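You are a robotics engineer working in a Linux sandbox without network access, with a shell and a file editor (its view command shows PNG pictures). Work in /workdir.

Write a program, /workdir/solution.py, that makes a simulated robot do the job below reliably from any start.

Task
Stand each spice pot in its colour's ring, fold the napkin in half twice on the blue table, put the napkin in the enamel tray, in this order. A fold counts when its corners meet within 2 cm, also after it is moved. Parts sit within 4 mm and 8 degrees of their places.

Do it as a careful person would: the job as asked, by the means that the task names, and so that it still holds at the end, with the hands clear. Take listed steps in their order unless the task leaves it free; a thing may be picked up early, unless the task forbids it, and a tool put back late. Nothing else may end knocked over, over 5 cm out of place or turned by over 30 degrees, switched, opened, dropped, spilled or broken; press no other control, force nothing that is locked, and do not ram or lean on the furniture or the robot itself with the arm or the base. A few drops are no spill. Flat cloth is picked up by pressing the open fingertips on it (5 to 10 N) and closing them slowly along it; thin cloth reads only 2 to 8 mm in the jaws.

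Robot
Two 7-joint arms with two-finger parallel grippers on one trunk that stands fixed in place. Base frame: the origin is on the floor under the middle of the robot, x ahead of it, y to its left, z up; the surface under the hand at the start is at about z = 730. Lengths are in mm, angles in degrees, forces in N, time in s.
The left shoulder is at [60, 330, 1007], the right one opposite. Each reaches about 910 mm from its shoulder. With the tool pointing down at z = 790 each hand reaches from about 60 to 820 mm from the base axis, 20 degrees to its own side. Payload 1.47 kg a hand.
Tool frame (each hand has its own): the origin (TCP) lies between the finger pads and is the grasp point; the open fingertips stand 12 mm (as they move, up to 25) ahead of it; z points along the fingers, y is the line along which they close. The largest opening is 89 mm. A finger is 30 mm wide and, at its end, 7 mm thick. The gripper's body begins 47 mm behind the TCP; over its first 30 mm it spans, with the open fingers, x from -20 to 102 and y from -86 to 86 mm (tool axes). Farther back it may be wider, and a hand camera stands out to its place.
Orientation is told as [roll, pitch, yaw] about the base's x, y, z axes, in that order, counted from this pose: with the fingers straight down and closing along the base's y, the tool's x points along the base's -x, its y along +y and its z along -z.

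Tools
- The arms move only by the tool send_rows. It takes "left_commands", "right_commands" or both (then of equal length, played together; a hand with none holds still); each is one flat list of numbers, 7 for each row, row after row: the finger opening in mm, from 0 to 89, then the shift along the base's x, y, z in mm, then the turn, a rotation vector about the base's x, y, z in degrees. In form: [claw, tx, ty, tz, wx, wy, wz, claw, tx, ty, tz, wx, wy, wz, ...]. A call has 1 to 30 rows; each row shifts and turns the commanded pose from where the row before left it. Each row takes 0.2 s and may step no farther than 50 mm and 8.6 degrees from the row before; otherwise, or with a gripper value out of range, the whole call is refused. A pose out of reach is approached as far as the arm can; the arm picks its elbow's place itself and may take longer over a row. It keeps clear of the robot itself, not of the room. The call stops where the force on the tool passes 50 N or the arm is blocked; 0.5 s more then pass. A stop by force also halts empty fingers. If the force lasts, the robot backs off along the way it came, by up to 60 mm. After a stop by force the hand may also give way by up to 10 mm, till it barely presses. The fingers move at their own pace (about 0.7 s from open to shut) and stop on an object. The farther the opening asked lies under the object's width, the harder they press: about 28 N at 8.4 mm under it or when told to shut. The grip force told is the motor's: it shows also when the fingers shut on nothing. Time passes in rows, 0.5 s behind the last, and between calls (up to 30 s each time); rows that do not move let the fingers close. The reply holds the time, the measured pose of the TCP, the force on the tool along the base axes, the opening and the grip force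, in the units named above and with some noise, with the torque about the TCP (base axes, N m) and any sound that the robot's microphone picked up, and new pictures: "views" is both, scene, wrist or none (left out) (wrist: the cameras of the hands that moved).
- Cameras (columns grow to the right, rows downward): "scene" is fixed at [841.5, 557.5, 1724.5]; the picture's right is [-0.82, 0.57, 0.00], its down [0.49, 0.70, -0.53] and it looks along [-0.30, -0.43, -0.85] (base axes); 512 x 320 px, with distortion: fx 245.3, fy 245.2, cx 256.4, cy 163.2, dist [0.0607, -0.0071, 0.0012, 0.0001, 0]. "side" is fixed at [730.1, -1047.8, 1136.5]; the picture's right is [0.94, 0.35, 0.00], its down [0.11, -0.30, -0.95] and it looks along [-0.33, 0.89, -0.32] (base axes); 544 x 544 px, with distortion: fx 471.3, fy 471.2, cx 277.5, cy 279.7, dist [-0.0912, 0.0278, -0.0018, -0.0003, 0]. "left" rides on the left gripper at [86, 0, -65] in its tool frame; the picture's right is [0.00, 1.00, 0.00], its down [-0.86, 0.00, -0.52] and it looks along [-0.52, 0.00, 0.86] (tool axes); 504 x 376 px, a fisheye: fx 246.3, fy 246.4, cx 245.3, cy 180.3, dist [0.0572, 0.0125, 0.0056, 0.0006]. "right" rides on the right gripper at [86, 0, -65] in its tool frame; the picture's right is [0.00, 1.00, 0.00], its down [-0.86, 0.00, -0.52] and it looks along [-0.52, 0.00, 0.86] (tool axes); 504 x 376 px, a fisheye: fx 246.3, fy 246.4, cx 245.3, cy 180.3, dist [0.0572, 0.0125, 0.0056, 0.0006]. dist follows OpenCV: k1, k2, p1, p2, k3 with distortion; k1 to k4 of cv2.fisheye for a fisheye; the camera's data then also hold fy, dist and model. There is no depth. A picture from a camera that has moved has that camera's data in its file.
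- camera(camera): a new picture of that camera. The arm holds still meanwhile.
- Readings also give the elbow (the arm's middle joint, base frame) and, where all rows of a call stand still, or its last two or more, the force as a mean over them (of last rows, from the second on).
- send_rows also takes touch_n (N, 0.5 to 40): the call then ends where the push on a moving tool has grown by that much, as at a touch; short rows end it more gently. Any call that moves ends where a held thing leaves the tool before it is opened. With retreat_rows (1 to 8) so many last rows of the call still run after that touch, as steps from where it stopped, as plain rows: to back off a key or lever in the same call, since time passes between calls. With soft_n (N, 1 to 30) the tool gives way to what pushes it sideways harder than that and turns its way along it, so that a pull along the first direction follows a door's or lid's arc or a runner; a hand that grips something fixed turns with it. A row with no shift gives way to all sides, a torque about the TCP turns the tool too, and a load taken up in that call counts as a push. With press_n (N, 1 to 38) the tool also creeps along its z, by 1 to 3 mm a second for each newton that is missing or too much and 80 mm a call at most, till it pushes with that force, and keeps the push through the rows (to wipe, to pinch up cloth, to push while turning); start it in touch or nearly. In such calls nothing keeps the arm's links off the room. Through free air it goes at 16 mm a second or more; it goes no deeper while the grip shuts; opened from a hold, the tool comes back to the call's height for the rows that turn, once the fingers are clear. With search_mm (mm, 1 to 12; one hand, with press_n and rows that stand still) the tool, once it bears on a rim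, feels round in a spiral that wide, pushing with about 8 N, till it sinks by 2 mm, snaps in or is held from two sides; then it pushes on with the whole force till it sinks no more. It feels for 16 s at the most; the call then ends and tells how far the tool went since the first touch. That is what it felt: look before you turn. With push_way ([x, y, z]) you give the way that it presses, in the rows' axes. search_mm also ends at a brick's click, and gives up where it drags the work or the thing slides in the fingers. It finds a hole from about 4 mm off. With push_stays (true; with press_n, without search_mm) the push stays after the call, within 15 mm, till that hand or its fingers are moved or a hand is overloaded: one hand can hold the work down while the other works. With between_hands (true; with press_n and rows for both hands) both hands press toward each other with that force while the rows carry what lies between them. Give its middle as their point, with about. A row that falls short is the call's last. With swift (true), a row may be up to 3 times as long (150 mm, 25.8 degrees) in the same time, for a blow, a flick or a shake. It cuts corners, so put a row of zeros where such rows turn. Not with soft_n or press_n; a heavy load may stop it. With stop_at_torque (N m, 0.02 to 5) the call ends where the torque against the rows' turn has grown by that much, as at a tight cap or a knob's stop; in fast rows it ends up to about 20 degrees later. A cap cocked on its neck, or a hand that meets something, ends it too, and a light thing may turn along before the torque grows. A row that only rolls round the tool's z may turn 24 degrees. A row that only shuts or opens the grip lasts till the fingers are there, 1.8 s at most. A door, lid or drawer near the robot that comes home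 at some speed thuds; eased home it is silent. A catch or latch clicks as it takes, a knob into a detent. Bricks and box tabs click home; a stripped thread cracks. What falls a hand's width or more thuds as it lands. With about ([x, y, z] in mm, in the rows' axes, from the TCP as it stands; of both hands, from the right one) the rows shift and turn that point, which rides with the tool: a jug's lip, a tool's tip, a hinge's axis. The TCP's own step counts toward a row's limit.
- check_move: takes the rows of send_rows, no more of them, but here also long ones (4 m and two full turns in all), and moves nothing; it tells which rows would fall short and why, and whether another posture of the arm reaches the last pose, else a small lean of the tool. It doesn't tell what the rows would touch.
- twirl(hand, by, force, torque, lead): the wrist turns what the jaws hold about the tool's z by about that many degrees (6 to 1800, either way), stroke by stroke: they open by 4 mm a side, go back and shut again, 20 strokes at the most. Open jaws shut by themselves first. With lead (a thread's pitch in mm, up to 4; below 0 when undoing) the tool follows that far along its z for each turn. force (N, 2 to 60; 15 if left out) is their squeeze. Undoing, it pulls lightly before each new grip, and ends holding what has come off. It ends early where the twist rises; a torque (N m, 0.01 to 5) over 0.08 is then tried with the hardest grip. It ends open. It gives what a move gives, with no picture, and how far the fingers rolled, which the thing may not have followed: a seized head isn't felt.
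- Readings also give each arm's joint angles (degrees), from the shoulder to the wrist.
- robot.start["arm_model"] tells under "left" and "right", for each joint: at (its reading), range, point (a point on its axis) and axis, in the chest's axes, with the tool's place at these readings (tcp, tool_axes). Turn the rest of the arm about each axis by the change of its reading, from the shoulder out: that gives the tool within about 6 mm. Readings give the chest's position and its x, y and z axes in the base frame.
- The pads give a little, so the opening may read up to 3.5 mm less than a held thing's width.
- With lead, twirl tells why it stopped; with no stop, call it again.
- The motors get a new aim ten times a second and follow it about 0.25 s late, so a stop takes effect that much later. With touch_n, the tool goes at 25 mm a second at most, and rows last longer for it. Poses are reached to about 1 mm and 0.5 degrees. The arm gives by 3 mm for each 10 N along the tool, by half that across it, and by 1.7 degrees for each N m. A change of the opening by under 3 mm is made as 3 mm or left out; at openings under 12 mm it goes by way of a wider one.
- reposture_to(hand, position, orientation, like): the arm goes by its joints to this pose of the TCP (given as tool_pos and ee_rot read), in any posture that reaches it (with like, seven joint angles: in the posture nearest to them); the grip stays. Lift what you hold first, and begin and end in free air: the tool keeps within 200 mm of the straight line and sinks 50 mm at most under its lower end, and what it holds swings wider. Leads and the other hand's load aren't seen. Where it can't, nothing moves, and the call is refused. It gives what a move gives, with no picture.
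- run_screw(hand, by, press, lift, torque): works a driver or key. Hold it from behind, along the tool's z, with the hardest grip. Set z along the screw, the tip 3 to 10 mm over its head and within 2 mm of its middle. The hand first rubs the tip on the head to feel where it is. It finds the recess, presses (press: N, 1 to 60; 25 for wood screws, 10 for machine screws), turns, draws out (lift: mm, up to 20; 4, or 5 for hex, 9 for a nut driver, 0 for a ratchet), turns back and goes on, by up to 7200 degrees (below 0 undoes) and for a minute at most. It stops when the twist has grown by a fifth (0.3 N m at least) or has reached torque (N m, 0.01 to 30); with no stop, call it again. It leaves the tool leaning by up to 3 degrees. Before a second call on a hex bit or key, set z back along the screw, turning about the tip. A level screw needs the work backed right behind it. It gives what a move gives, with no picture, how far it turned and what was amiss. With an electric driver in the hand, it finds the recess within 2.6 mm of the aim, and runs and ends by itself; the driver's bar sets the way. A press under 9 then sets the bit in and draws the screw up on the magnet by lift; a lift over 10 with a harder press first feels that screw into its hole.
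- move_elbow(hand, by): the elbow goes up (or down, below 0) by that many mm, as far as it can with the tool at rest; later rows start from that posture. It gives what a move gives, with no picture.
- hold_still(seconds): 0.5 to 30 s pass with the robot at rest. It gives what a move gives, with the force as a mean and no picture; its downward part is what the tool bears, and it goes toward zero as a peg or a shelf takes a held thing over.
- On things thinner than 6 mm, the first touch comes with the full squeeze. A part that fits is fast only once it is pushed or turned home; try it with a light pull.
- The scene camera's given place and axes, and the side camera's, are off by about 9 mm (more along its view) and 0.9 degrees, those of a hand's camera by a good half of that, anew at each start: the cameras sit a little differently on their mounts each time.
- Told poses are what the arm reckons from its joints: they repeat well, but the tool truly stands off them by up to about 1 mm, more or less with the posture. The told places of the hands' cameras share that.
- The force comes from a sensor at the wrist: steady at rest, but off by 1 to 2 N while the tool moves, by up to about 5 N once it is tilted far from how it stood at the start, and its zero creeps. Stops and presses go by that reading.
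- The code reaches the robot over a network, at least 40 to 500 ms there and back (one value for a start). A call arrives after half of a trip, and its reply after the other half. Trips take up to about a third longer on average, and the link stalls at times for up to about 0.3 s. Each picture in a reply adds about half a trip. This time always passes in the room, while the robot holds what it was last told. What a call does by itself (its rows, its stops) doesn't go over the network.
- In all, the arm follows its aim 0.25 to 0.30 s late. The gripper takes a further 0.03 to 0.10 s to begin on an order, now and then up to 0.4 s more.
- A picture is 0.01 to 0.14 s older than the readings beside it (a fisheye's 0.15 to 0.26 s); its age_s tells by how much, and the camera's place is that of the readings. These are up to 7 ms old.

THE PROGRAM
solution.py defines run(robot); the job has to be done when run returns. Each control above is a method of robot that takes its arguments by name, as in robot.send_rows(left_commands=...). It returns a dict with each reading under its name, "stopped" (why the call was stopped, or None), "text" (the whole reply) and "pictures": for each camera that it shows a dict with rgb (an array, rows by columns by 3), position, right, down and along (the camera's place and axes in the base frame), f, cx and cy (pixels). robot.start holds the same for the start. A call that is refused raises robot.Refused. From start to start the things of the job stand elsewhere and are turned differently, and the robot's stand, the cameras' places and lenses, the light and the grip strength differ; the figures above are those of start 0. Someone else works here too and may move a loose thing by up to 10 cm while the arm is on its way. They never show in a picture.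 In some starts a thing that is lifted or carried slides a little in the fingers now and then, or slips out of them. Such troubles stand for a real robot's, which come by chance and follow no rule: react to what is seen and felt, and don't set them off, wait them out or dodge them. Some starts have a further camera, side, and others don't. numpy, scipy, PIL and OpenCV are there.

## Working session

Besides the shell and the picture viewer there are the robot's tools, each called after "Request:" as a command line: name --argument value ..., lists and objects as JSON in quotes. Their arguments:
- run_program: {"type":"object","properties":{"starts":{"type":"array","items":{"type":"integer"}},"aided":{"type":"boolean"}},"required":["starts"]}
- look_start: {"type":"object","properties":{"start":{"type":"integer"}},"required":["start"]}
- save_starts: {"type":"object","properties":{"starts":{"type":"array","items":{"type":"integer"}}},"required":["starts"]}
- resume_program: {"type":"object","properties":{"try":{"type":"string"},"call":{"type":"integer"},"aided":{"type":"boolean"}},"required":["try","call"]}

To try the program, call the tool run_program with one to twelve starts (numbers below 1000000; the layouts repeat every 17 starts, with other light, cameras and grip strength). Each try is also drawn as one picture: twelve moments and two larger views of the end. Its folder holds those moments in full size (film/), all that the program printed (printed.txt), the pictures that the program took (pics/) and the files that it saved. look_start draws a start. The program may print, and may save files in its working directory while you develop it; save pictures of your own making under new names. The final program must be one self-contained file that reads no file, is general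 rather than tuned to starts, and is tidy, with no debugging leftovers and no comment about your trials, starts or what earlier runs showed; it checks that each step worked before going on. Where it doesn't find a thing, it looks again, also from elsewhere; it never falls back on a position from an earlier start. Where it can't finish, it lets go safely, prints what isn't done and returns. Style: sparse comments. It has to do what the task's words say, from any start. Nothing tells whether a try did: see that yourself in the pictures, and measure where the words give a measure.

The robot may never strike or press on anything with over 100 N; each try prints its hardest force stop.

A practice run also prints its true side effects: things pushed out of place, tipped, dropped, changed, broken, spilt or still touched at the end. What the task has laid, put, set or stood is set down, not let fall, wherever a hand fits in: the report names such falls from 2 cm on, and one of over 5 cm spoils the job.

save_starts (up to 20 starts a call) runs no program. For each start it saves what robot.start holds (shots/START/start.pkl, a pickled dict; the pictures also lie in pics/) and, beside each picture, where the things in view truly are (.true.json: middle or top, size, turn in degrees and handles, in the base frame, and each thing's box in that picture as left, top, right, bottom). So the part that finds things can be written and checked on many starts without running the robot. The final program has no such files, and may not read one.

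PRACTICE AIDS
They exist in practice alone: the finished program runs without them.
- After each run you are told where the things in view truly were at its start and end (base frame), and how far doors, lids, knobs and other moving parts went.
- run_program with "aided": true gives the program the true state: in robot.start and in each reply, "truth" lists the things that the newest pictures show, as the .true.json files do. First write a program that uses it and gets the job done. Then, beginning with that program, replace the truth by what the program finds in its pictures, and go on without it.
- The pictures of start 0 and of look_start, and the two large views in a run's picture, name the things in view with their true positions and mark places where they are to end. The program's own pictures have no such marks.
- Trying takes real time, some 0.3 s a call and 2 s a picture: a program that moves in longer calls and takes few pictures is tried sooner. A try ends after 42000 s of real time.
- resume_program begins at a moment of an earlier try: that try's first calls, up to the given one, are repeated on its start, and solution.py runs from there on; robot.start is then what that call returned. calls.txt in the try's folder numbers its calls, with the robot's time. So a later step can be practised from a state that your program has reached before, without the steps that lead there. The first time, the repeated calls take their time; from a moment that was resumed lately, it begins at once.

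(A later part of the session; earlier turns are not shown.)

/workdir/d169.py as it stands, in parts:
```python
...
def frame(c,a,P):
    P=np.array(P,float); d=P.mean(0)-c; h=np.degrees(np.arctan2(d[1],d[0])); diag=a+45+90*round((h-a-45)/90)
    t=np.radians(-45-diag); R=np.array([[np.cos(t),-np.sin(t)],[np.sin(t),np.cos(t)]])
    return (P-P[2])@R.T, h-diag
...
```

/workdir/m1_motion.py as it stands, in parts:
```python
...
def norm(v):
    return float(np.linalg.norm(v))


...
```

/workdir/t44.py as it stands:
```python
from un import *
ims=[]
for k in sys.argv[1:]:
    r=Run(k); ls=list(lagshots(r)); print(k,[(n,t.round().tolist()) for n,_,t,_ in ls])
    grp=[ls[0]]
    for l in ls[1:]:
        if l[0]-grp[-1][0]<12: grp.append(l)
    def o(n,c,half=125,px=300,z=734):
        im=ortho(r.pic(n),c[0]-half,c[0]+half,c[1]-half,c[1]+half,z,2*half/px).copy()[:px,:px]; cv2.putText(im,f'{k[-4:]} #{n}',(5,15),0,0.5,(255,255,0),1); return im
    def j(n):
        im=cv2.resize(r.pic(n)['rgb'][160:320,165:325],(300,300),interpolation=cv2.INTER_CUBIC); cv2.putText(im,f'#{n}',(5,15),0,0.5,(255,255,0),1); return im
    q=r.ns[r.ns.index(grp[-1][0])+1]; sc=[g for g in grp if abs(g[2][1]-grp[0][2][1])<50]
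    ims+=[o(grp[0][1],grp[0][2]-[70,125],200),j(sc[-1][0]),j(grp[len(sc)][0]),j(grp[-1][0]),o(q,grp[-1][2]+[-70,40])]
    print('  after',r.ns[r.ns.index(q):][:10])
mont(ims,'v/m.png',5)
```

Request:
run_program --starts '[2036,2037,2038,2039,2040,2041,2042,2043,2044,2045,2046,2047]'

```text
start 2036: the program ran to its end; ended at 667 s after 357 calls; force stops 0; side effects: none; picture: runs/170_start2036/film.png
truly, at the start (base frame, mm): spice stand middle [417.0, -263.0, 743.0], turned -81.0 degrees; salt pot middle [539.0, -377.0, 758.0], turned 176.0 degrees; pepper pot middle [856.0, -465.0, 758.0], turned 2.0 degrees; chilli pot middle [788.0, -598.0, 758.0], turned 139.0 degrees; turmeric pot middle [568.0, -492.0, 758.0], turned 66.0 degrees; coriander pot middle [636.0, -505.0, 758.0], turned 23.0 degrees; cumin pot middle [630.0, -433.0, 758.0], turned 44.0 degrees; ginger pot middle [567.0, -432.0, 758.0], turned -78.0 degrees; cloves pot middle [570.0, -147.0, 758.0], turned -159.0 degrees; napkin middle [519.0, 296.0, 749.0], its own corners [[436.0, 386.0, 735.0], [416.0, 179.0, 735.0], [586.0, 182.0, 735.0], [610.0, 402.0, 735.0]], 39% lying open; blue table top [690.0, -5.0, 730.0], turned -90.0 degrees; linen tray top [521.0, 295.0, 734.0], turned -88.0 degrees; enamel tray middle [521.0, 295.0, 742.0], turned -88.0 degrees; yellow t-shirt middle [780.0, 3.0, 763.0], its own corners (two of the hem, then the upper outer ends) [[727.0, -76.0, 732.0], [707.0, 99.0, 735.0], [775.0, 70.0, 731.0], [783.0, -19.0, 731.0]], the middle of its top edge [797.0, 67.0, 732.0], 18% lying open
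truly, at the end (base frame, mm): spice stand middle [417.0, -262.0, 743.0], turned -81.0 degrees; salt pot middle [426.0, -317.0, 770.0], turned -170.0 degrees; pepper pot middle [463.0, -288.0, 770.0], turned 72.0 degrees; chilli pot middle [467.0, -243.0, 770.0], turned 91.0 degrees; turmeric pot middle [431.0, -210.0, 770.0], turned 66.0 degrees; coriander pot middle [387.0, -218.0, 770.0], turned 120.0 degrees; cumin pot middle [364.0, -258.0, 770.0], turned 139.0 degrees; ginger pot middle [380.0, -303.0, 770.0], turned -65.0 degrees; cloves pot middle [417.0, -262.0, 770.0], turned -168.0 degrees; napkin middle [516.0, 296.0, 741.0], its own corners [[595.0, 222.0, 740.0], [587.0, 219.0, 737.0], [610.0, 224.0, 739.0], [610.0, 230.0, 735.0]], 26% lying open; blue table top [690.0, -5.0, 730.0], turned -90.0 degrees; linen tray top [522.0, 295.0, 734.0], turned -89.0 degrees; enamel tray middle [522.0, 295.0, 742.0], turned -89.0 degrees; inner sleeve middle [520.0, -715.0, 767.0], turned 0.0 degrees
Stopped at 563 s: stopped in row 3 (left hand): the held thing left the tool; the commanded pose is now the measured one
Done.

start 2037: the program ran to its end; ended at 658 s after 361 calls; force stops 0; side effects: none; picture: runs/170_start2037/film.png
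truly, at the start (base frame, mm): spice stand middle [465.0, -260.0, 743.0], turned 150.0 degrees; salt pot middle [462.0, -659.0, 758.0], turned -158.0 degrees; pepper pot middle [386.0, -478.0, 758.0], turned -132.0 degrees; chilli pot middle [533.0, -596.0, 758.0], turned -97.0 degrees; turmeric pot middle [460.0, -597.0, 758.0], turned 39.0 degrees; coriander pot middle [786.0, -590.0, 758.0], turned 30.0 degrees; cumin pot middle [587.0, -623.0, 758.0], turned 132.0 degrees; ginger pot middle [628.0, -682.0, 758.0], turned 129.0 degrees; cloves pot middle [640.0, -557.0, 758.0], turned 179.0 degrees; napkin middle [691.0, 187.0, 749.0], its own corners [[624.0, 290.0, 735.0], [571.0, 88.0, 735.0], [738.0, 64.0, 735.0], [799.0, 276.0, 735.0]], 39% lying open; blue table top [690.0, -105.0, 730.0], turned -90.0 degrees; linen tray top [693.0, 186.0, 734.0], turned -98.0 degrees; yellow t-shirt middle [780.0, -97.0, 763.0], its own corners (two of the hem, then the upper outer ends) [[727.0, -176.0, 732.0], [707.0, -1.0, 735.0], [775.0, -30.0, 731.0], [783.0, -119.0, 731.0]], the middle of its top edge [797.0, -33.0, 732.0], 18% lying open; enamel tray middle [693.0, 186.0, 742.0], turned -98.0 degrees; folded teal t-shirt middle [828.0, -412.0, 761.0], turned -89.0 degrees; folded teal t-shirt middle [839.0, -419.0, 740.0], turned -91.0 degrees
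truly, at the end (base frame, mm): spice stand middle [467.0, -260.0, 743.0], turned 149.0 degrees; salt pot middle [420.0, -233.0, 770.0], turned -44.0 degrees; pepper pot middle [417.0, -279.0, 770.0], turned -178.0 degrees; chilli pot middle [450.0, -312.0, 770.0], turned -85.0 degrees; turmeric pot middle [497.0, -306.0, 770.0], turned 107.0 degrees; coriander pot middle [521.0, -266.0, 770.0], turned 134.0 degrees; cumin pot middle [504.0, -222.0, 770.0], turned 118.0 degrees; ginger pot middle [461.0, -207.0, 770.0], turned 167.0 degrees; cloves pot middle [467.0, -261.0, 770.0], turned -150.0 degrees; napkin middle [690.0, 187.0, 739.0], its own corners [[764.0, 99.0, 737.0], [756.0, 93.0, 736.0], [752.0, 92.0, 735.0], [755.0, 97.0, 735.0]], 27% lying open; blue table top [690.0, -105.0, 730.0], turned -90.0 degrees; linen tray top [692.0, 185.0, 734.0], turned -98.0 degrees; door lever middle [9.0, 682.0, 1021.0], turned to -0.0 degrees (shut 0.0, open 40.0)
truly, parts that move: door lever turns from 0 (shut) to 40 (open) degrees: -0 at the start, -0 to -0 on the way, -0 at the end
Stopped at 552 s: stopped in row 3 (left hand): the held thing left the tool; the commanded pose is now the measured one
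Done.

start 2038: the program ran to its end; ended at 617 s after 348 calls; force stops 0; side effects: none; picture: runs/170_start2038/film.png
truly, at the start (base frame, mm): spice stand middle [650.0, -391.0, 743.0], turned -77.0 degrees; salt pot middle [413.0, -524.0, 758.0], turned 95.0 degrees; pepper pot middle [519.0, -329.0, 758.0], turned -123.0 degrees; chilli pot middle [714.0, -636.0, 758.0], turned 126.0 degrees; turmeric pot middle [543.0, -541.0, 758.0], turned 133.0 degrees; coriander pot middle [630.0, -660.0, 758.0], turned -19.0 degrees; cumin pot middle [616.0, -544.0, 758.0], turned 2.0 degrees; ginger pot middle [800.0, -594.0, 758.0], turned -154.0 degrees; cloves pot middle [716.0, -559.0, 758.0], turned 58.0 degrees; napkin middle [636.0, 306.0, 749.0], its own corners [[569.0, 408.0, 735.0], [516.0, 207.0, 735.0], [684.0, 183.0, 735.0], [744.0, 395.0, 735.0]], 39% lying open; blue table top [740.0, -55.0, 730.0], turned -90.0 degrees; linen tray top [638.0, 304.0, 734.0], turned -98.0 degrees; enamel tray middle [638.0, 304.0, 742.0], turned -98.0 degrees; inner sleeve middle [570.0, -765.0, 767.0], turned 0.0 degrees
truly, at the end (base frame, mm): spice stand middle [650.0, -391.0, 743.0], turned -77.0 degrees; salt pot middle [662.0, -443.0, 770.0], turned 135.0 degrees; pepper pot middle [698.0, -414.0, 770.0], turned -59.0 degrees; chilli pot middle [697.0, -367.0, 770.0], turned 87.0 degrees; turmeric pot middle [662.0, -337.0, 770.0], turned 144.0 degrees; coriander pot middle [617.0, -348.0, 770.0], turned 80.0 degrees; cumin pot middle [597.0, -391.0, 770.0], turned -67.0 degrees; ginger pot middle [615.0, -433.0, 770.0], turned -173.0 degrees; cloves pot middle [648.0, -391.0, 770.0], turned 72.0 degrees; napkin middle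 [639.0, 315.0, 739.0], its own corners [[712.0, 232.0, 738.0], [704.0, 226.0, 737.0], [718.0, 229.0, 735.0], [723.0, 231.0, 735.0]], 26% lying open; blue table top [740.0, -55.0, 730.0], turned -90.0 degrees; linen tray top [637.0, 306.0, 734.0], turned -99.0 degrees; enamel tray middle [637.0, 306.0, 742.0], turned -99.0 degrees
Stopped at 516 s: stopped in row 3 (left hand): the held thing left the tool; the commanded pose is now the measured one
Done.

start 2039: the program ran to its end; ended at 697 s after 350 calls; force stops 0; side effects: none; picture: runs/170_start2039/film.png
truly, at the start (base frame, mm): spice stand middle [515.0, -252.0, 743.0], turned -7.0 degrees; salt pot middle [471.0, -522.0, 758.0], turned 3.0 degrees; pepper pot middle [625.0, -544.0, 758.0], turned 117.0 degrees; chilli pot middle [393.0, -359.0, 758.0], turned -164.0 degrees; turmeric pot middle [545.0, -506.0, 758.0], turned -131.0 degrees; coriander pot middle [652.0, -609.0, 758.0], turned 18.0 degrees; cumin pot middle [405.0, -569.0, 758.0], turned -68.0 degrees; ginger pot middle [550.0, -565.0, 758.0], turned 7.0 degrees; cloves pot middle [822.0, -533.0, 758.0], turned 72.0 degrees; napkin middle [525.0, 279.0, 749.0], its own corners [[441.0, 368.0, 735.0], [423.0, 161.0, 735.0], [593.0, 166.0, 735.0], [615.0, 386.0, 735.0]], 39% lying open; blue table top [640.0, -55.0, 730.0], turned -90.0 degrees; linen tray top [527.0, 278.0, 734.0], turned -88.0 degrees; enamel tray middle [527.0, 278.0, 742.0], turned -88.0 degrees; yellow t-shirt middle [730.0, -47.0, 763.0], its own corners (two of the hem, then the upper outer ends) [[677.0, -126.0, 732.0], [657.0, 49.0, 735.0], [725.0, 20.0, 731.0], [733.0, -69.0, 731.0]], the middle of its top edge [747.0, 17.0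, 732.0], 18% lying open
truly, at the end (base frame, mm): spice stand middle [515.0, -252.0, 743.0], turned -7.0 degrees; salt pot middle [569.0, -259.0, 770.0], turned 111.0 degrees; pepper pot middle [554.0, -214.0, 770.0], turned 93.0 degrees; chilli pot middle [509.0, -198.0, 770.0], turned -153.0 degrees; turmeric pot middle [469.0, -224.0, 770.0], turned -54.0 degrees; coriander pot middle [464.0, -269.0, 770.0], turned -28.0 degrees; cumin pot middle [497.0, -304.0, 770.0], turned -54.0 degrees; ginger pot middle [544.0, -298.0, 770.0], turned 94.0 degrees; cloves pot middle [516.0, -251.0, 770.0], turned 96.0 degrees; napkin middle [524.0, 278.0, 738.0], its own corners [[583.0, 194.0, 742.0], [572.0, 181.0, 737.0], [589.0, 179.0, 740.0], [598.0, 180.0, 735.0]], 28% lying open; blue table top [640.0, -55.0, 730.0], turned -90.0 degrees; linen tray top [530.0, 280.0, 734.0], turned -88.0 degrees; enamel tray middle [530.0, 280.0, 742.0], turned -88.0 degrees
Stopped at 583 s: stopped in row 3 (left hand): the held thing left the tool; the commanded pose is now the measured one
Done.

start 2040: the program ran to its end; ended at 715 s after 361 calls; force stops 0; side effects: none; picture: runs/170_start2040/film.png
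truly, at the start (base frame, mm): spice stand middle [447.0, -171.0, 743.0], turned -123.0 degrees; salt pot middle [770.0, -473.0, 758.0], turned 158.0 degrees; pepper pot middle [609.0, -325.0, 758.0], turned -73.0 degrees; chilli pot middle [518.0, -535.0, 758.0], turned -17.0 degrees; turmeric pot middle [613.0, -380.0, 758.0], turned -84.0 degrees; coriander pot middle [519.0, -387.0, 758.0], turned -47.0 degrees; cumin pot middle [634.0, -497.0, 758.0], turned -143.0 degrees; ginger pot middle [623.0, -446.0, 758.0], turned 89.0 degrees; cloves pot middle [365.0, -483.0, 758.0], turned 134.0 degrees; napkin middle [670.0, 318.0, 749.0], its own corners [[560.0, 372.0, 735.0], [618.0, 172.0, 735.0], [775.0, 237.0, 735.0], [717.0, 450.0, 735.0]], 39% lying open; blue table top [640.0, -5.0, 730.0], turned -90.0 degrees; linen tray top [673.0, 318.0, 734.0], turned -67.0 degrees; enamel tray middle [673.0, 318.0, 742.0], turned -67.0 degrees; yellow t-shirt middle [730.0, 3.0, 763.0], its own corners (two of the hem, then the upper outer ends) [[677.0, -76.0, 732.0], [657.0, 99.0, 735.0], [725.0, 70.0, 731.0], [733.0, -19.0, 731.0]], the middle of its top edge [747.0, 67.0, 732.0], 18% lying open
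truly, at the end (base frame, mm): spice stand middle [446.0, -172.0, 743.0], turned -123.0 degrees; salt pot middle [418.0, -218.0, 770.0], turned 136.0 degrees; pepper pot middle [462.0, -224.0, 770.0], turned 5.0 degrees; chilli pot middle [497.0, -192.0, 770.0], turned 77.0 degrees; turmeric pot middle [493.0, -145.0, 770.0], turned -137.0 degrees; coriander pot middle [453.0, -119.0, 770.0], turned -47.0 degrees; cumin pot middle [408.0, -135.0, 770.0], turned -38.0 degrees; ginger pot middle [392.0, -178.0, 770.0], turned -134.0 degrees; cloves pot middle [446.0, -173.0, 770.0], turned -177.0 degrees; napkin middle [664.0, 317.0, 741.0], its own corners [[765.0, 262.0, 739.0], [759.0, 261.0, 736.0], [762.0, 254.0, 735.0], [761.0, 266.0, 735.0]], 25% lying open; blue table top [640.0, -5.0, 730.0], turned -90.0 degrees; linen tray top [672.0, 317.0, 734.0], turned -67.0 degrees; inner sleeve middle [470.0, -715.0, 767.0], turned 0.0 degrees; enamel tray middle [672.0, 317.0, 742.0], turned -67.0 degrees
Stopped at 601 s: stopped in row 3 (right hand): the held thing left the tool; the commanded pose is now the measured one
Done.

start 2041: the program ran to its end; ended at 826 s after 424 calls; force stops 0; side effects: none; picture: runs/170_start2041/film.png
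truly, at the start (base frame, mm): spice stand middle [430.0, -190.0, 743.0], turned -162.0 degrees; salt pot middle [369.0, -513.0, 758.0], turned 169.0 degrees; pepper pot middle [512.0, -602.0, 758.0], turned 67.0 degrees; chilli pot middle [677.0, -535.0, 758.0], turned 113.0 degrees; turmeric pot middle [590.0, -491.0, 758.0], turned 59.0 degrees; coriander pot middle [648.0, -642.0, 758.0], turned 180.0 degrees; cumin pot middle [545.0, -371.0, 758.0], turned -108.0 degrees; ginger pot middle [601.0, -375.0, 758.0], turned 157.0 degrees; cloves pot middle [387.0, -441.0, 758.0], turned -31.0 degrees; napkin middle [481.0, 248.0, 749.0], its own corners [[373.0, 306.0, 735.0], [423.0, 103.0, 735.0], [582.0, 163.0, 735.0], [532.0, 378.0, 735.0]], 39% lying open; blue table top [640.0, -55.0, 730.0], turned -90.0 degrees; linen tray top [484.0, 248.0, 734.0], turned -69.0 degrees; enamel tray middle [484.0, 248.0, 742.0], turned -69.0 degrees; yellow t-shirt middle [730.0, -47.0, 763.0], its own corners (two of the hem, then the upper outer ends) [[677.0, -126.0, 732.0], [657.0, 49.0, 735.0], [725.0, 20.0, 731.0], [733.0, -69.0, 731.0]], the middle of its top edge [747.0, 17.0, 732.0], 18% lying open; folded teal t-shirt middle [778.0, -362.0, 761.0], turned -89.0 degrees; folded teal t-shirt middle [789.0, -369.0, 740.0], turned -91.0 degrees
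truly, at the end (base frame, mm): spice stand middle [430.0, -190.0, 743.0], turned -162.0 degrees; salt pot middle [380.0, -207.0, 770.0], turned -49.0 degrees; pepper pot middle [411.0, -241.0, 770.0], turned 77.0 degrees; chilli pot middle [458.0, -237.0, 770.0], turned 155.0 degrees; turmeric pot middle [484.0, -197.0, 770.0], turned 158.0 degrees; coriander pot middle [469.0, -152.0, 770.0], turned 161.0 degrees; cumin pot middle [425.0, -136.0, 770.0], turned -98.0 degrees; ginger pot middle [385.0, -160.0, 770.0], turned -143.0 degrees; cloves pot middle [430.0, -191.0, 770.0], turned 8.0 degrees; napkin middle [480.0, 251.0, 738.0], its own corners [[573.0, 207.0, 751.0], [573.0, 192.0, 737.0], [583.0, 196.0, 736.0], [588.0, 202.0, 735.0]], 27% lying open; blue table top [640.0, -55.0, 730.0], turned -90.0 degrees; linen tray top [484.0, 247.0, 734.0], turned -69.0 degrees; enamel tray middle [484.0, 247.0, 742.0], turned -69.0 degrees
truly, parts that move: door lever turns from 0 (shut) to 40 (open) degrees: -0 at the start, -0 to -0 on the way, -0 at the end
Stopped at 201 s: stopped in row 3 (right hand): the held thing left the tool; the commanded pose is now the measured one
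Trouble: the red pot slipped from the fingers
Stopped at 721 s: stopped in row 3 (left hand): the held thing left the tool; the commanded pose is now the measured one
Done.

start 2042: the program ran to its end; ended at 1061 s after 668 calls; force stops 0; side effects: none; picture: runs/170_start2042/film.png
truly, at the start (base frame, mm): spice stand middle [514.0, -298.0, 743.0], turned 176.0 degrees; salt pot middle [367.0, -503.0, 758.0], turned -76.0 degrees; pepper pot middle [532.0, -655.0, 758.0], turned 164.0 degrees; chilli pot middle [541.0, -731.0, 758.0], turned -15.0 degrees; turmeric pot middle [614.0, -700.0, 758.0], turned -127.0 degrees; coriander pot middle [454.0, -649.0, 758.0], turned 37.0 degrees; cumin pot middle [535.0, -518.0, 758.0], turned -99.0 degrees; ginger pot middle [603.0, -558.0, 758.0], turned 146.0 degrees; cloves pot middle [541.0, -454.0, 758.0], turned 142.0 degrees; napkin middle [522.0, 131.0, 749.0], its own corners [[462.0, 237.0, 735.0], [395.0, 40.0, 735.0], [561.0, 4.0, 735.0], [635.0, 212.0, 735.0]], 39% lying open; blue table top [640.0, -155.0, 730.0], turned -90.0 degrees; linen tray top [524.0, 129.0, 734.0], turned -102.0 degrees; enamel tray middle [524.0, 129.0, 742.0], turned -102.0 degrees; yellow t-shirt middle [730.0, -147.0, 763.0], its own corners (two of the hem, then the upper outer ends) [[677.0, -226.0, 732.0], [657.0, -51.0, 735.0], [725.0, -80.0, 731.0], [733.0, -169.0, 731.0]], the middle of its top edge [747.0, -83.0, 732.0], 18% lying open
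truly, at the end (base frame, mm): spice stand middle [513.0, -300.0, 743.0], turned 174.0 degrees; salt pot middle [459.0, -295.0, 770.0], turned -20.0 degrees; pepper pot middle [475.0, -338.0, 770.0], turned 81.0 degrees; chilli pot middle [519.0, -355.0, 770.0], turned 32.0 degrees; turmeric pot middle [561.0, -329.0, 770.0], turned -34.0 degrees; coriander pot middle [564.0, -283.0, 770.0], turned 47.0 degrees; cumin pot middle [647.0, -512.0, 745.0], turned -179.0 degrees; ginger pot middle [484.0, -255.0, 770.0], turned 171.0 degrees; cloves pot middle [512.0, -300.0, 770.0], turned -156.0 degrees; napkin middle [522.0, 127.0, 742.0], its own corners [[592.0, 37.0, 737.0], [587.0, 32.0, 736.0], [582.0, 28.0, 735.0], [586.0, 38.0, 735.0]], 24% lying open; blue table top [640.0, -155.0, 730.0], turned -90.0 degrees; linen tray top [524.0, 129.0, 734.0], turned -102.0 degrees; enamel tray middle [524.0, 129.0, 742.0], turned -102.0 degrees; door lever middle [-41.0, 632.0, 1021.0], turned to -0.0 degrees (shut 0.0, open 40.0)
truly, parts that move: door lever turns from 0 (shut) to 40 (open) degrees: -0 at the start, -0 to -0 on the way, -0 at the end
Stopped at 100 s: stopped in row 7 (right hand): the held thing left the tool; the commanded pose is now the measured one
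Trouble: a pot was lost on its way
Trouble: the blue pot does not stand there
Trouble: the fingers did not get round the blue pot
Trouble: the fingers did not get round the blue pot
Stopped at 436 s: stopped in row 5 (right hand): the held thing left the tool; the commanded pose is now the measured one
Trouble: a pot was lost on its way
Trouble: the fingers did not get round the blue pot
Trouble: the fingers did not get round the blue pot
Trouble: the fingers did not get round the blue pot
Trouble: the fingers could not be set on the napkin
Trouble: the fingers could not be set on the napkin
Stopped at 975 s: stopped in row 3 (left hand): the held thing left the tool; the commanded pose is now the measured one
Not done: pots not in their rings: blue

start 2043: the program ran to its end; ended at 780 s after 391 calls; force stops 0; side effects: none; picture: runs/170_start2043/film.png
truly, at the start (base frame, mm): spice stand middle [390.0, -183.0, 743.0], turned 6.0 degrees; salt pot middle [488.0, -391.0, 758.0], turned -141.0 degrees; pepper pot middle [768.0, -523.0, 758.0], turned 43.0 degrees; chilli pot middle [565.0, -371.0, 758.0], turned 77.0 degrees; turmeric pot middle [519.0, -450.0, 758.0], turned -23.0 degrees; coriander pot middle [756.0, -445.0, 758.0], turned 155.0 degrees; cumin pot middle [599.0, -298.0, 758.0], turned 87.0 degrees; ginger pot middle [693.0, -508.0, 758.0], turned -118.0 degrees; cloves pot middle [334.0, -470.0, 758.0], turned 138.0 degrees; napkin middle [630.0, 366.0, 749.0], its own corners [[510.0, 392.0, 735.0], [613.0, 211.0, 735.0], [750.0, 311.0, 735.0], [644.0, 505.0, 735.0]], 40% lying open; blue table top [640.0, 45.0, 730.0], turned -90.0 degrees; linen tray top [632.0, 366.0, 734.0], turned -53.0 degrees;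 inner sleeve middle [470.0, -665.0, 767.0], turned 0.0 degrees; flame spreader middle [455.0, -760.0, 743.0], turned 0.0 degrees; outer sleeve middle [580.0, -695.0, 764.0], turned 0.0 degrees; filler cap middle [480.0, -840.0, 740.0], turned 0.0 degrees
truly, at the end (base frame, mm): spice stand middle [389.0, -183.0, 743.0], turned 6.0 degrees; salt pot middle [444.0, -177.0, 770.0], turned -36.0 degrees; pepper pot middle [417.0, -138.0, 770.0], turned 26.0 degrees; chilli pot middle [372.0, -131.0, 770.0], turned 101.0 degrees; turmeric pot middle [338.0, -165.0, 770.0], turned 106.0 degrees; coriander pot middle [344.0, -212.0, 770.0], turned 107.0 degrees; cumin pot middle [382.0, -237.0, 770.0], turned 76.0 degrees; ginger pot middle [428.0, -222.0, 770.0], turned -57.0 degrees; cloves pot middle [389.0, -183.0, 770.0], turned -170.0 degrees; napkin middle [621.0, 359.0, 739.0], its own corners [[733.0, 331.0, 743.0], [726.0, 322.0, 737.0], [732.0, 330.0, 735.0], [733.0, 339.0, 735.0]], 26% lying open; blue table top [640.0, 45.0, 730.0], turned -90.0 degrees; linen tray top [632.0, 366.0, 734.0], turned -54.0 degrees; inner sleeve middle [470.0, -665.0, 767.0], turned 0.0 degrees; enamel tray middle [632.0, 366.0, 742.0], turned -54.0 degrees
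Stopped at 636 s: stopped in row 3 (left hand): the held thing left the tool; the commanded pose is now the measured one
Stopped at 663 s: stopped in row 3 (left hand): the held thing left the tool; the commanded pose is now the measured one
Done.

start 2044: the program ran to its end; ended at 705 s after 376 calls; force stops 0; side effects: none; picture: runs/170_start2044/film.png
truly, at the start (base frame, mm): spice stand middle [520.0, -180.0, 743.0], turned -102.0 degrees; salt pot middle [390.0, -400.0, 758.0], turned -60.0 degrees; pepper pot middle [666.0, -608.0, 758.0], turned 136.0 degrees; chilli pot middle [706.0, -662.0, 758.0], turned -178.0 degrees; turmeric pot middle [277.0, -411.0, 758.0], turned 178.0 degrees; coriander pot middle [477.0, -438.0, 758.0], turned -130.0 degrees; cumin pot middle [597.0, -519.0, 758.0], turned 158.0 degrees; ginger pot middle [571.0, -632.0, 758.0], turned -41.0 degrees; cloves pot middle [288.0, -592.0, 758.0], turned 51.0 degrees; napkin middle [491.0, 373.0, 749.0], its own corners [[404.0, 459.0, 735.0], [394.0, 251.0, 735.0], [563.0, 262.0, 735.0], [578.0, 482.0, 735.0]], 39% lying open; blue table top [640.0, -55.0, 730.0], turned -90.0 degrees; linen tray top [493.0, 372.0, 734.0], turned -86.0 degrees; inner sleeve middle [470.0, -765.0, 767.0], turned 0.0 degrees; flame spreader middle [455.0, -860.0, 743.0], turned 0.0 degrees; outer sleeve middle [580.0, -795.0, 764.0], turned 0.0 degrees
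truly, at the end (base frame, mm): spice stand middle [520.0, -180.0, 743.0], turned -102.0 degrees; salt pot middle [507.0, -233.0, 770.0], turned -60.0 degrees; pepper pot middle [554.0, -222.0, 770.0], turned -160.0 degrees; chilli pot middle [574.0, -180.0, 770.0], turned 0.0 degrees; turmeric pot middle [553.0, -137.0, 770.0], turned 161.0 degrees; coriander pot middle [508.0, -126.0, 770.0], turned -102.0 degrees; cumin pot middle [470.0, -158.0, 770.0], turned -117.0 degrees; ginger pot middle [471.0, -204.0, 770.0], turned -72.0 degrees; cloves pot middle [520.0, -180.0, 770.0], turned 118.0 degrees; napkin middle [484.0, 375.0, 739.0], its own corners [[573.0, 303.0, 739.0], [564.0, 297.0, 736.0], [570.0, 300.0, 735.0], [571.0, 305.0, 735.0]], 25% lying open; blue table top [640.0, -55.0, 730.0], turned -90.0 degrees; linen tray top [491.0, 371.0, 734.0], turned -86.0 degrees; enamel tray middle [491.0, 371.0, 742.0], turned -86.0 degrees
truly, parts that move: door lever turns from 0 (shut) to 40 (open) degrees: -0 at the start, -0 to -0 on the way, -0 at the end
Stopped at 600 s: stopped in row 3 (left hand): the held thing left the tool; the commanded pose is now the measured one
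Done.

start 2045: the program ran to its end; ended at 645 s after 376 calls; force stops 0; side effects: none; picture: runs/170_start2045/film.png
truly, at the start (base frame, mm): spice stand middle [548.0, -306.0, 743.0], turned -89.0 degrees; salt pot middle [447.0, -472.0, 758.0], turned 93.0 degrees; pepper pot middle [526.0, -462.0, 758.0], turned -37.0 degrees; chilli pot middle [431.0, -278.0, 758.0], turned -115.0 degrees; turmeric pot middle [618.0, -467.0, 758.0], turned 65.0 degrees; coriander pot middle [743.0, -465.0, 758.0], turned -32.0 degrees; cumin pot middle [463.0, -546.0, 758.0], turned -77.0 degrees; ginger pot middle [567.0, -519.0, 758.0], turned -179.0 degrees; cloves pot middle [350.0, -302.0, 758.0], turned 116.0 degrees; napkin middle [679.0, 411.0, 749.0], its own corners [[565.0, 458.0, 735.0], [634.0, 261.0, 735.0], [787.0, 335.0, 735.0], [718.0, 545.0, 735.0]], 39% lying open; blue table top [640.0, 45.0, 730.0], turned -90.0 degrees; linen tray top [681.0, 411.0, 734.0], turned -64.0 degrees; yellow t-shirt middle [730.0, 53.0, 763.0], its own corners (two of the hem, then the upper outer ends) [[677.0, -26.0, 732.0], [657.0, 149.0, 735.0], [725.0, 120.0, 731.0], [733.0, 31.0, 731.0]], the middle of its top edge [747.0, 117.0, 732.0], 18% lying open; folded teal t-shirt middle [778.0, -262.0, 761.0], turned -89.0 degrees
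truly, at the end (base frame, mm): spice stand middle [546.0, -305.0, 743.0], turned -89.0 degrees; salt pot middle [547.0, -360.0, 770.0], turned 114.0 degrees; pepper pot middle [590.0, -338.0, 770.0], turned 29.0 degrees; chilli pot middle [598.0, -292.0, 770.0], turned 159.0 degrees; turmeric pot middle [568.0, -255.0, 770.0], turned 53.0 degrees; coriander pot middle [522.0, -258.0, 770.0], turned 5.0 degrees; cumin pot middle [493.0, -292.0, 770.0], turned 29.0 degrees; ginger pot middle [504.0, -340.0, 770.0], turned 151.0 degrees; cloves pot middle [546.0, -306.0, 770.0], turned 171.0 degrees; napkin middle [673.0, 414.0, 739.0], its own corners [[785.0, 389.0, 736.0], [779.0, 374.0, 736.0], [782.0, 377.0, 736.0], [779.0, 384.0, 735.0]], 25% lying open; blue table top [640.0, 45.0, 730.0], turned -90.0 degrees; linen tray top [678.0, 413.0, 734.0], turned -65.0 degrees; inner sleeve middle [470.0, -665.0, 767.0], turned 0.0 degrees; enamel tray middle [678.0, 413.0, 742.0], turned -65.0 degrees
Stopped at 545 s: stopped in row 3 (left hand): the held thing left the tool; the commanded pose is now the measured one
Done.

start 2046: the program ran to its end; ended at 761 s after 361 calls; force stops 0; side effects: none; picture: runs/170_start2046/film.png
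truly, at the start (base frame, mm): spice stand middle [494.0, -321.0, 743.0], turned 5.0 degrees; salt pot middle [272.0, -456.0, 758.0], turned -80.0 degrees; pepper pot middle [495.0, -532.0, 758.0], turned 64.0 degrees; chilli pot middle [408.0, -513.0, 758.0], turned 58.0 degrees; turmeric pot middle [505.0, -459.0, 758.0], turned 19.0 degrees; coriander pot middle [735.0, -555.0, 758.0], turned 35.0 degrees; cumin pot middle [642.0, -549.0, 758.0], turned -63.0 degrees; ginger pot middle [464.0, -597.0, 758.0], turned 33.0 degrees; cloves pot middle [565.0, -655.0, 758.0], turned 108.0 degrees; napkin middle [565.0, 315.0, 749.0], its own corners [[544.0, 436.0, 735.0], [416.0, 271.0, 735.0], [561.0, 183.0, 735.0], [699.0, 355.0, 735.0]], 39% lying open; blue table top [640.0, -55.0, 730.0], turned -90.0 degrees; linen tray top [566.0, 313.0, 734.0], turned -121.0 degrees; yellow t-shirt middle [730.0, -47.0, 763.0], its own corners (two of the hem, then the upper outer ends) [[677.0, -126.0, 732.0], [657.0, 49.0, 735.0], [725.0, 20.0, 731.0], [733.0, -69.0, 731.0]], the middle of its top edge [747.0, 17.0, 732.0], 18% lying open; folded teal t-shirt middle [778.0, -362.0, 761.0], turned -89.0 degrees; enamel tray middle [566.0, 313.0, 742.0], turned -121.0 degrees; folded teal t-shirt middle [789.0, -369.0, 740.0], turned -91.0 degrees
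truly, at the end (base frame, mm): spice stand middle [494.0, -321.0, 743.0], turned 5.0 degrees; salt pot middle [549.0, -315.0, 770.0], turned -133.0 degrees; pepper pot middle [523.0, -276.0, 770.0], turned 55.0 degrees; chilli pot middle [477.0, -271.0, 770.0], turned 103.0 degrees; turmeric pot middle [444.0, -303.0, 770.0], turned 104.0 degrees; coriander pot middle [447.0, -349.0, 770.0], turned -5.0 degrees; cumin pot middle [486.0, -376.0, 770.0], turned -51.0 degrees; ginger pot middle [532.0, -361.0, 770.0], turned 110.0 degrees; cloves pot middle [494.0, -321.0, 770.0], turned 172.0 degrees; napkin middle [566.0, 316.0, 740.0], its own corners [[589.0, 211.0, 742.0], [585.0, 209.0, 736.0], [587.0, 202.0, 735.0], [595.0, 203.0, 735.0]], 26% lying open; blue table top [640.0, -55.0, 730.0], turned -90.0 degrees; linen tray top [566.0, 313.0, 734.0], turned -121.0 degrees; enamel tray middle [566.0, 313.0, 742.0], turned -121.0 degrees
truly, parts that move: door lever turns from 0 (shut) to 40 (open) degrees: -0 at the start, -0 to -0 on the way, -0 at the end
Stopped at 606 s: stopped in row 3 (left hand): the held thing left the tool; the commanded pose is now the measured one
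Stopped at 635 s: stopped in row 3 (left hand): the held thing left the tool; the commanded pose is now the measured one
Done.

start 2047: the program ran to its end; ended at 712 s after 402 calls; force stops 0; side effects: none; picture: runs/170_start2047/film.png
truly, at the start (base frame, mm): spice stand middle [459.0, -118.0, 743.0], turned -97.0 degrees; salt pot middle [438.0, -324.0, 758.0], turned 22.0 degrees; pepper pot middle [553.0, -307.0, 758.0], turned 10.0 degrees; chilli pot middle [723.0, -448.0, 758.0], turned 121.0 degrees; turmeric pot middle [671.0, -358.0, 758.0], turned -178.0 degrees; coriander pot middle [652.0, -162.0, 758.0], turned 10.0 degrees; cumin pot middle [539.0, -538.0, 758.0], turned -17.0 degrees; ginger pot middle [630.0, -477.0, 758.0], turned -89.0 degrees; cloves pot middle [334.0, -482.0, 758.0], turned 154.0 degrees; napkin middle [679.0, 401.0, 749.0], its own corners [[594.0, 489.0, 735.0], [580.0, 281.0, 735.0], [749.0, 288.0, 735.0], [768.0, 509.0, 735.0]], 39% lying open; blue table top [690.0, 45.0, 730.0], turned -90.0 degrees; linen tray top [682.0, 400.0, 734.0], turned -87.0 degrees; enamel tray middle [682.0, 400.0, 742.0], turned -87.0 degrees; yellow t-shirt middle [780.0, 53.0, 763.0], its own corners (two of the hem, then the upper outer ends) [[727.0, -26.0, 732.0], [707.0, 149.0, 735.0], [775.0, 120.0, 731.0], [783.0, 31.0, 731.0]], the middle of its top edge [797.0, 117.0, 732.0], 18% lying open
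truly, at the end (base frame, mm): spice stand middle [460.0, -118.0, 743.0], turned -97.0 degrees; salt pot middle [455.0, -172.0, 770.0], turned 15.0 degrees; pepper pot middle [499.0, -157.0, 770.0], turned 3.0 degrees; chilli pot middle [515.0, -113.0, 770.0], turned -133.0 degrees; turmeric pot middle [490.0, -73.0, 770.0], turned 154.0 degrees; coriander pot middle [442.0, -68.0, 770.0], turned 14.0 degrees; cumin pot middle [409.0, -101.0, 770.0], turned 77.0 degrees; ginger pot middle [414.0, -146.0, 770.0], turned -132.0 degrees; cloves pot middle [461.0, -119.0, 770.0], turned -145.0 degrees; napkin middle [684.0, 407.0, 740.0], its own corners [[780.0, 343.0, 737.0], [770.0, 332.0, 736.0], [773.0, 335.0, 736.0], [771.0, 342.0, 735.0]], 25% lying open; blue table top [690.0, 45.0, 730.0], turned -90.0 degrees; linen tray top [681.0, 400.0, 734.0], turned -87.0 degrees; inner sleeve middle [520.0, -665.0, 767.0], turned 0.0 degrees; enamel tray middle [681.0, 400.0, 742.0], turned -87.0 degrees
Trouble: a pinch caught no cloth
Stopped at 612 s: stopped in row 3 (left hand): the held thing left the tool; the commanded pose is now the measured one
Done.
```

```bash
cd /workdir && cat > d170.py <<'E'
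from d169 import frame,np
D={2036:([522,295],-89,[[595,222],[587,219],[610,224],[610,230]]),
2037:([692,185],-98,[[764,99],[756,93],[752,92],[755,97]]),
2038:([637,306],-99,[[712,232],[704,226],[718,229],[723,231]]),
2039:([530,280],-88,[[583,194],[572,181],[589,179],[598,180]]),
2040:([672,317],-67,[[765,262],[759,261],[762,254],[761,266]]),
2041:([484,247],-69,[[573,207],[573,192],[583,196],[588,202]]),
2042:([524,129],-102,[[592,37],[587,32],[582,28],[586,38]]),
2043:([632,366],-54,[[733,331],[726,322],[732,330],[733,339]]),
2044:([491,371],-86,[[573,303],[564,297],[570,300],[571,305]]),
2045:([678,413],-65,[[785,389],[779,374],[782,377],[779,384]]),
2046:([566,313],-121,[[589,211],[585,209],[587,202],[595,203]]),
2047:([681,400],-87,[[780,343],[770,332],[773,335],[771,342]])}
if __name__=='__main__':
    A=[]
    for k,(c,a,P) in D.items():
        Q,off=frame(c,a,P); A.append(Q); print(k,Q.round().astype(int).tolist(),round(off),round(max(np.linalg.norm(p-q) for p in Q for q in Q),1))
    print(np.mean(A,0).round(1).tolist(),np.std(A,0).round(1).tolist())
E
python3 d170.py; python3 t62.py $(for s in $(seq 2036 2047); do echo 170_start$s; done) | sed 's/xs.*edge/edge/'; cp v/m.png v/m1.png;  python3 t44.py 170_start2036 170_start2038 170_start2039 170_start2041 170_start2037 >/dev/null
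```

```text
2036 [[-15, -2], [-23, -5], [0, 0], [0, 6]] 2 25.5
2037 [[11, 9], [4, 2], [0, 0], [2, 5]] -1 13.9
2038 [[-6, 2], [-13, -5], [0, 0], [5, 3]] 9 19.6
2039 [[-5, 15], [-17, 3], [0, 0], [9, 1]] -17 26.0
2040 [[6, 6], [0, 8], [0, 0], [4, 11]] -10 12.0
2041 [[-5, 14], [-11, 0], [0, 0], [7, 4]] -3 18.0
2042 [[8, 11], [4, 5], [0, 0], [2, 11]] 0 13.5
2043 [[1, 0], [-10, -3], [0, 0], [6, 7]] -11 18.4
2044 [[3, 3], [-6, -3], [0, 0], [1, 5]] -1 10.8
2045 [[8, 10], [-4, -1], [0, 0], [0, 8]] 3 16.2
2046 [[-3, 9], [-5, 5], [0, 0], [6, 5]] -2 11.7
2047 [[7, 8], [-3, -3], [0, 0], [-2, 7]] 8 14.9
[[0.8, 7.0], [-7.0, 0.2], [0.0, 0.0], [3.4, 6.0]] [[7.5, 5.1], [7.8, 4.0], [0.0, 0.0], [3.1, 2.9]]
2036 [15 15] half [ 1. 13.] [166. 170.] tipx 18 cmove [-2. 24.] edge [-3 -1  1  2  5] | over -7 short 2 rot 9 tipmove [-4. -4.] nr [-8.  1.]
2037 [15 15] half [ 2. 12.] [164. 169.] tipx 19 cmove [-12.  32.] edge [ 3  5  6  8 12] | over 6 short 9 rot 13 tipmove [ 0. -1.] nr [-8.  3.]
2038 [15 15] half [ 1. 10.] [165. 170.] tipx 19 cmove [-5. 26.] edge [ 6  6  8  9 13] | over -13 short 4 rot 11 tipmove [-4. -2.] nr [-13.  -5.]
2039 [15 15] half [ 1. 17.] [166. 170.] tipx 14 cmove [ 12. -16.] edge [1 1 2 3 7] | over -11 short 17 rot 9 tipmove [-5. -4.] nr [  7. -35.]
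2040 [15 15] half [ 2. 13.] [163. 169.] tipx 18 cmove [ 3. 24.] edge [3 4 3 2 5] | over 4 short 6 rot 6 tipmove [-4. -9.] nr [3. 4.]
2041 [15 15] half [ 2. 13.] [166. 167.] tipx 16 cmove [-5. 19.] edge [ 2  4  5  7 13] | over -15 short 16 rot 8 tipmove [  1. -10.] nr [-7. -6.]
2042 [15 15] half [ 0. 20.] [165. 169.] tipx 12 cmove [-2.  1.] edge [-1 -2 -3 -5 -4] | over 6 short 3 rot 3 tipmove [ -6. -12.] nr [ -1. -15.]
2043 [15 15] half [ 1. 16.] [165. 169.] tipx 16 cmove [-2.  8.] edge [-4 -3 -5 -5 -5] | over -22 short 10 rot -6 tipmove [ 10. -18.] nr [5. 9.]
2044 [15 15] half [0. 9.] [163. 172.] tipx 17 cmove [-1. 11.] edge [-2 -2 -2 -3 -2] | over -2 short 4 rot -0 tipmove [  1. -14.] nr [-1.  7.]
2045 [15 15] half [ 2. 19.] [169. 170.] tipx 16 cmove [-2.  6.] edge [-3 -2 -3 -4 -6] | over -6 short 9 rot 3 tipmove [-2.  1.] nr [-4.  2.]
2046 [15 15] half [ 1. 10.] [168. 169.] tipx 16 cmove [-7. 23.] edge [ 1  2  4  7 10] | over -39 short 4 rot 15 tipmove [-4. -2.] nr [-19. -16.]
2047 [15 15] half [ 1. 10.] [165. 169.] tipx 19 cmove [-5. 13.] edge [-2 -1  0  0  1] | over -7 short 6 rot 4 tipmove [  2. -13.] nr [-4.  1.]
```

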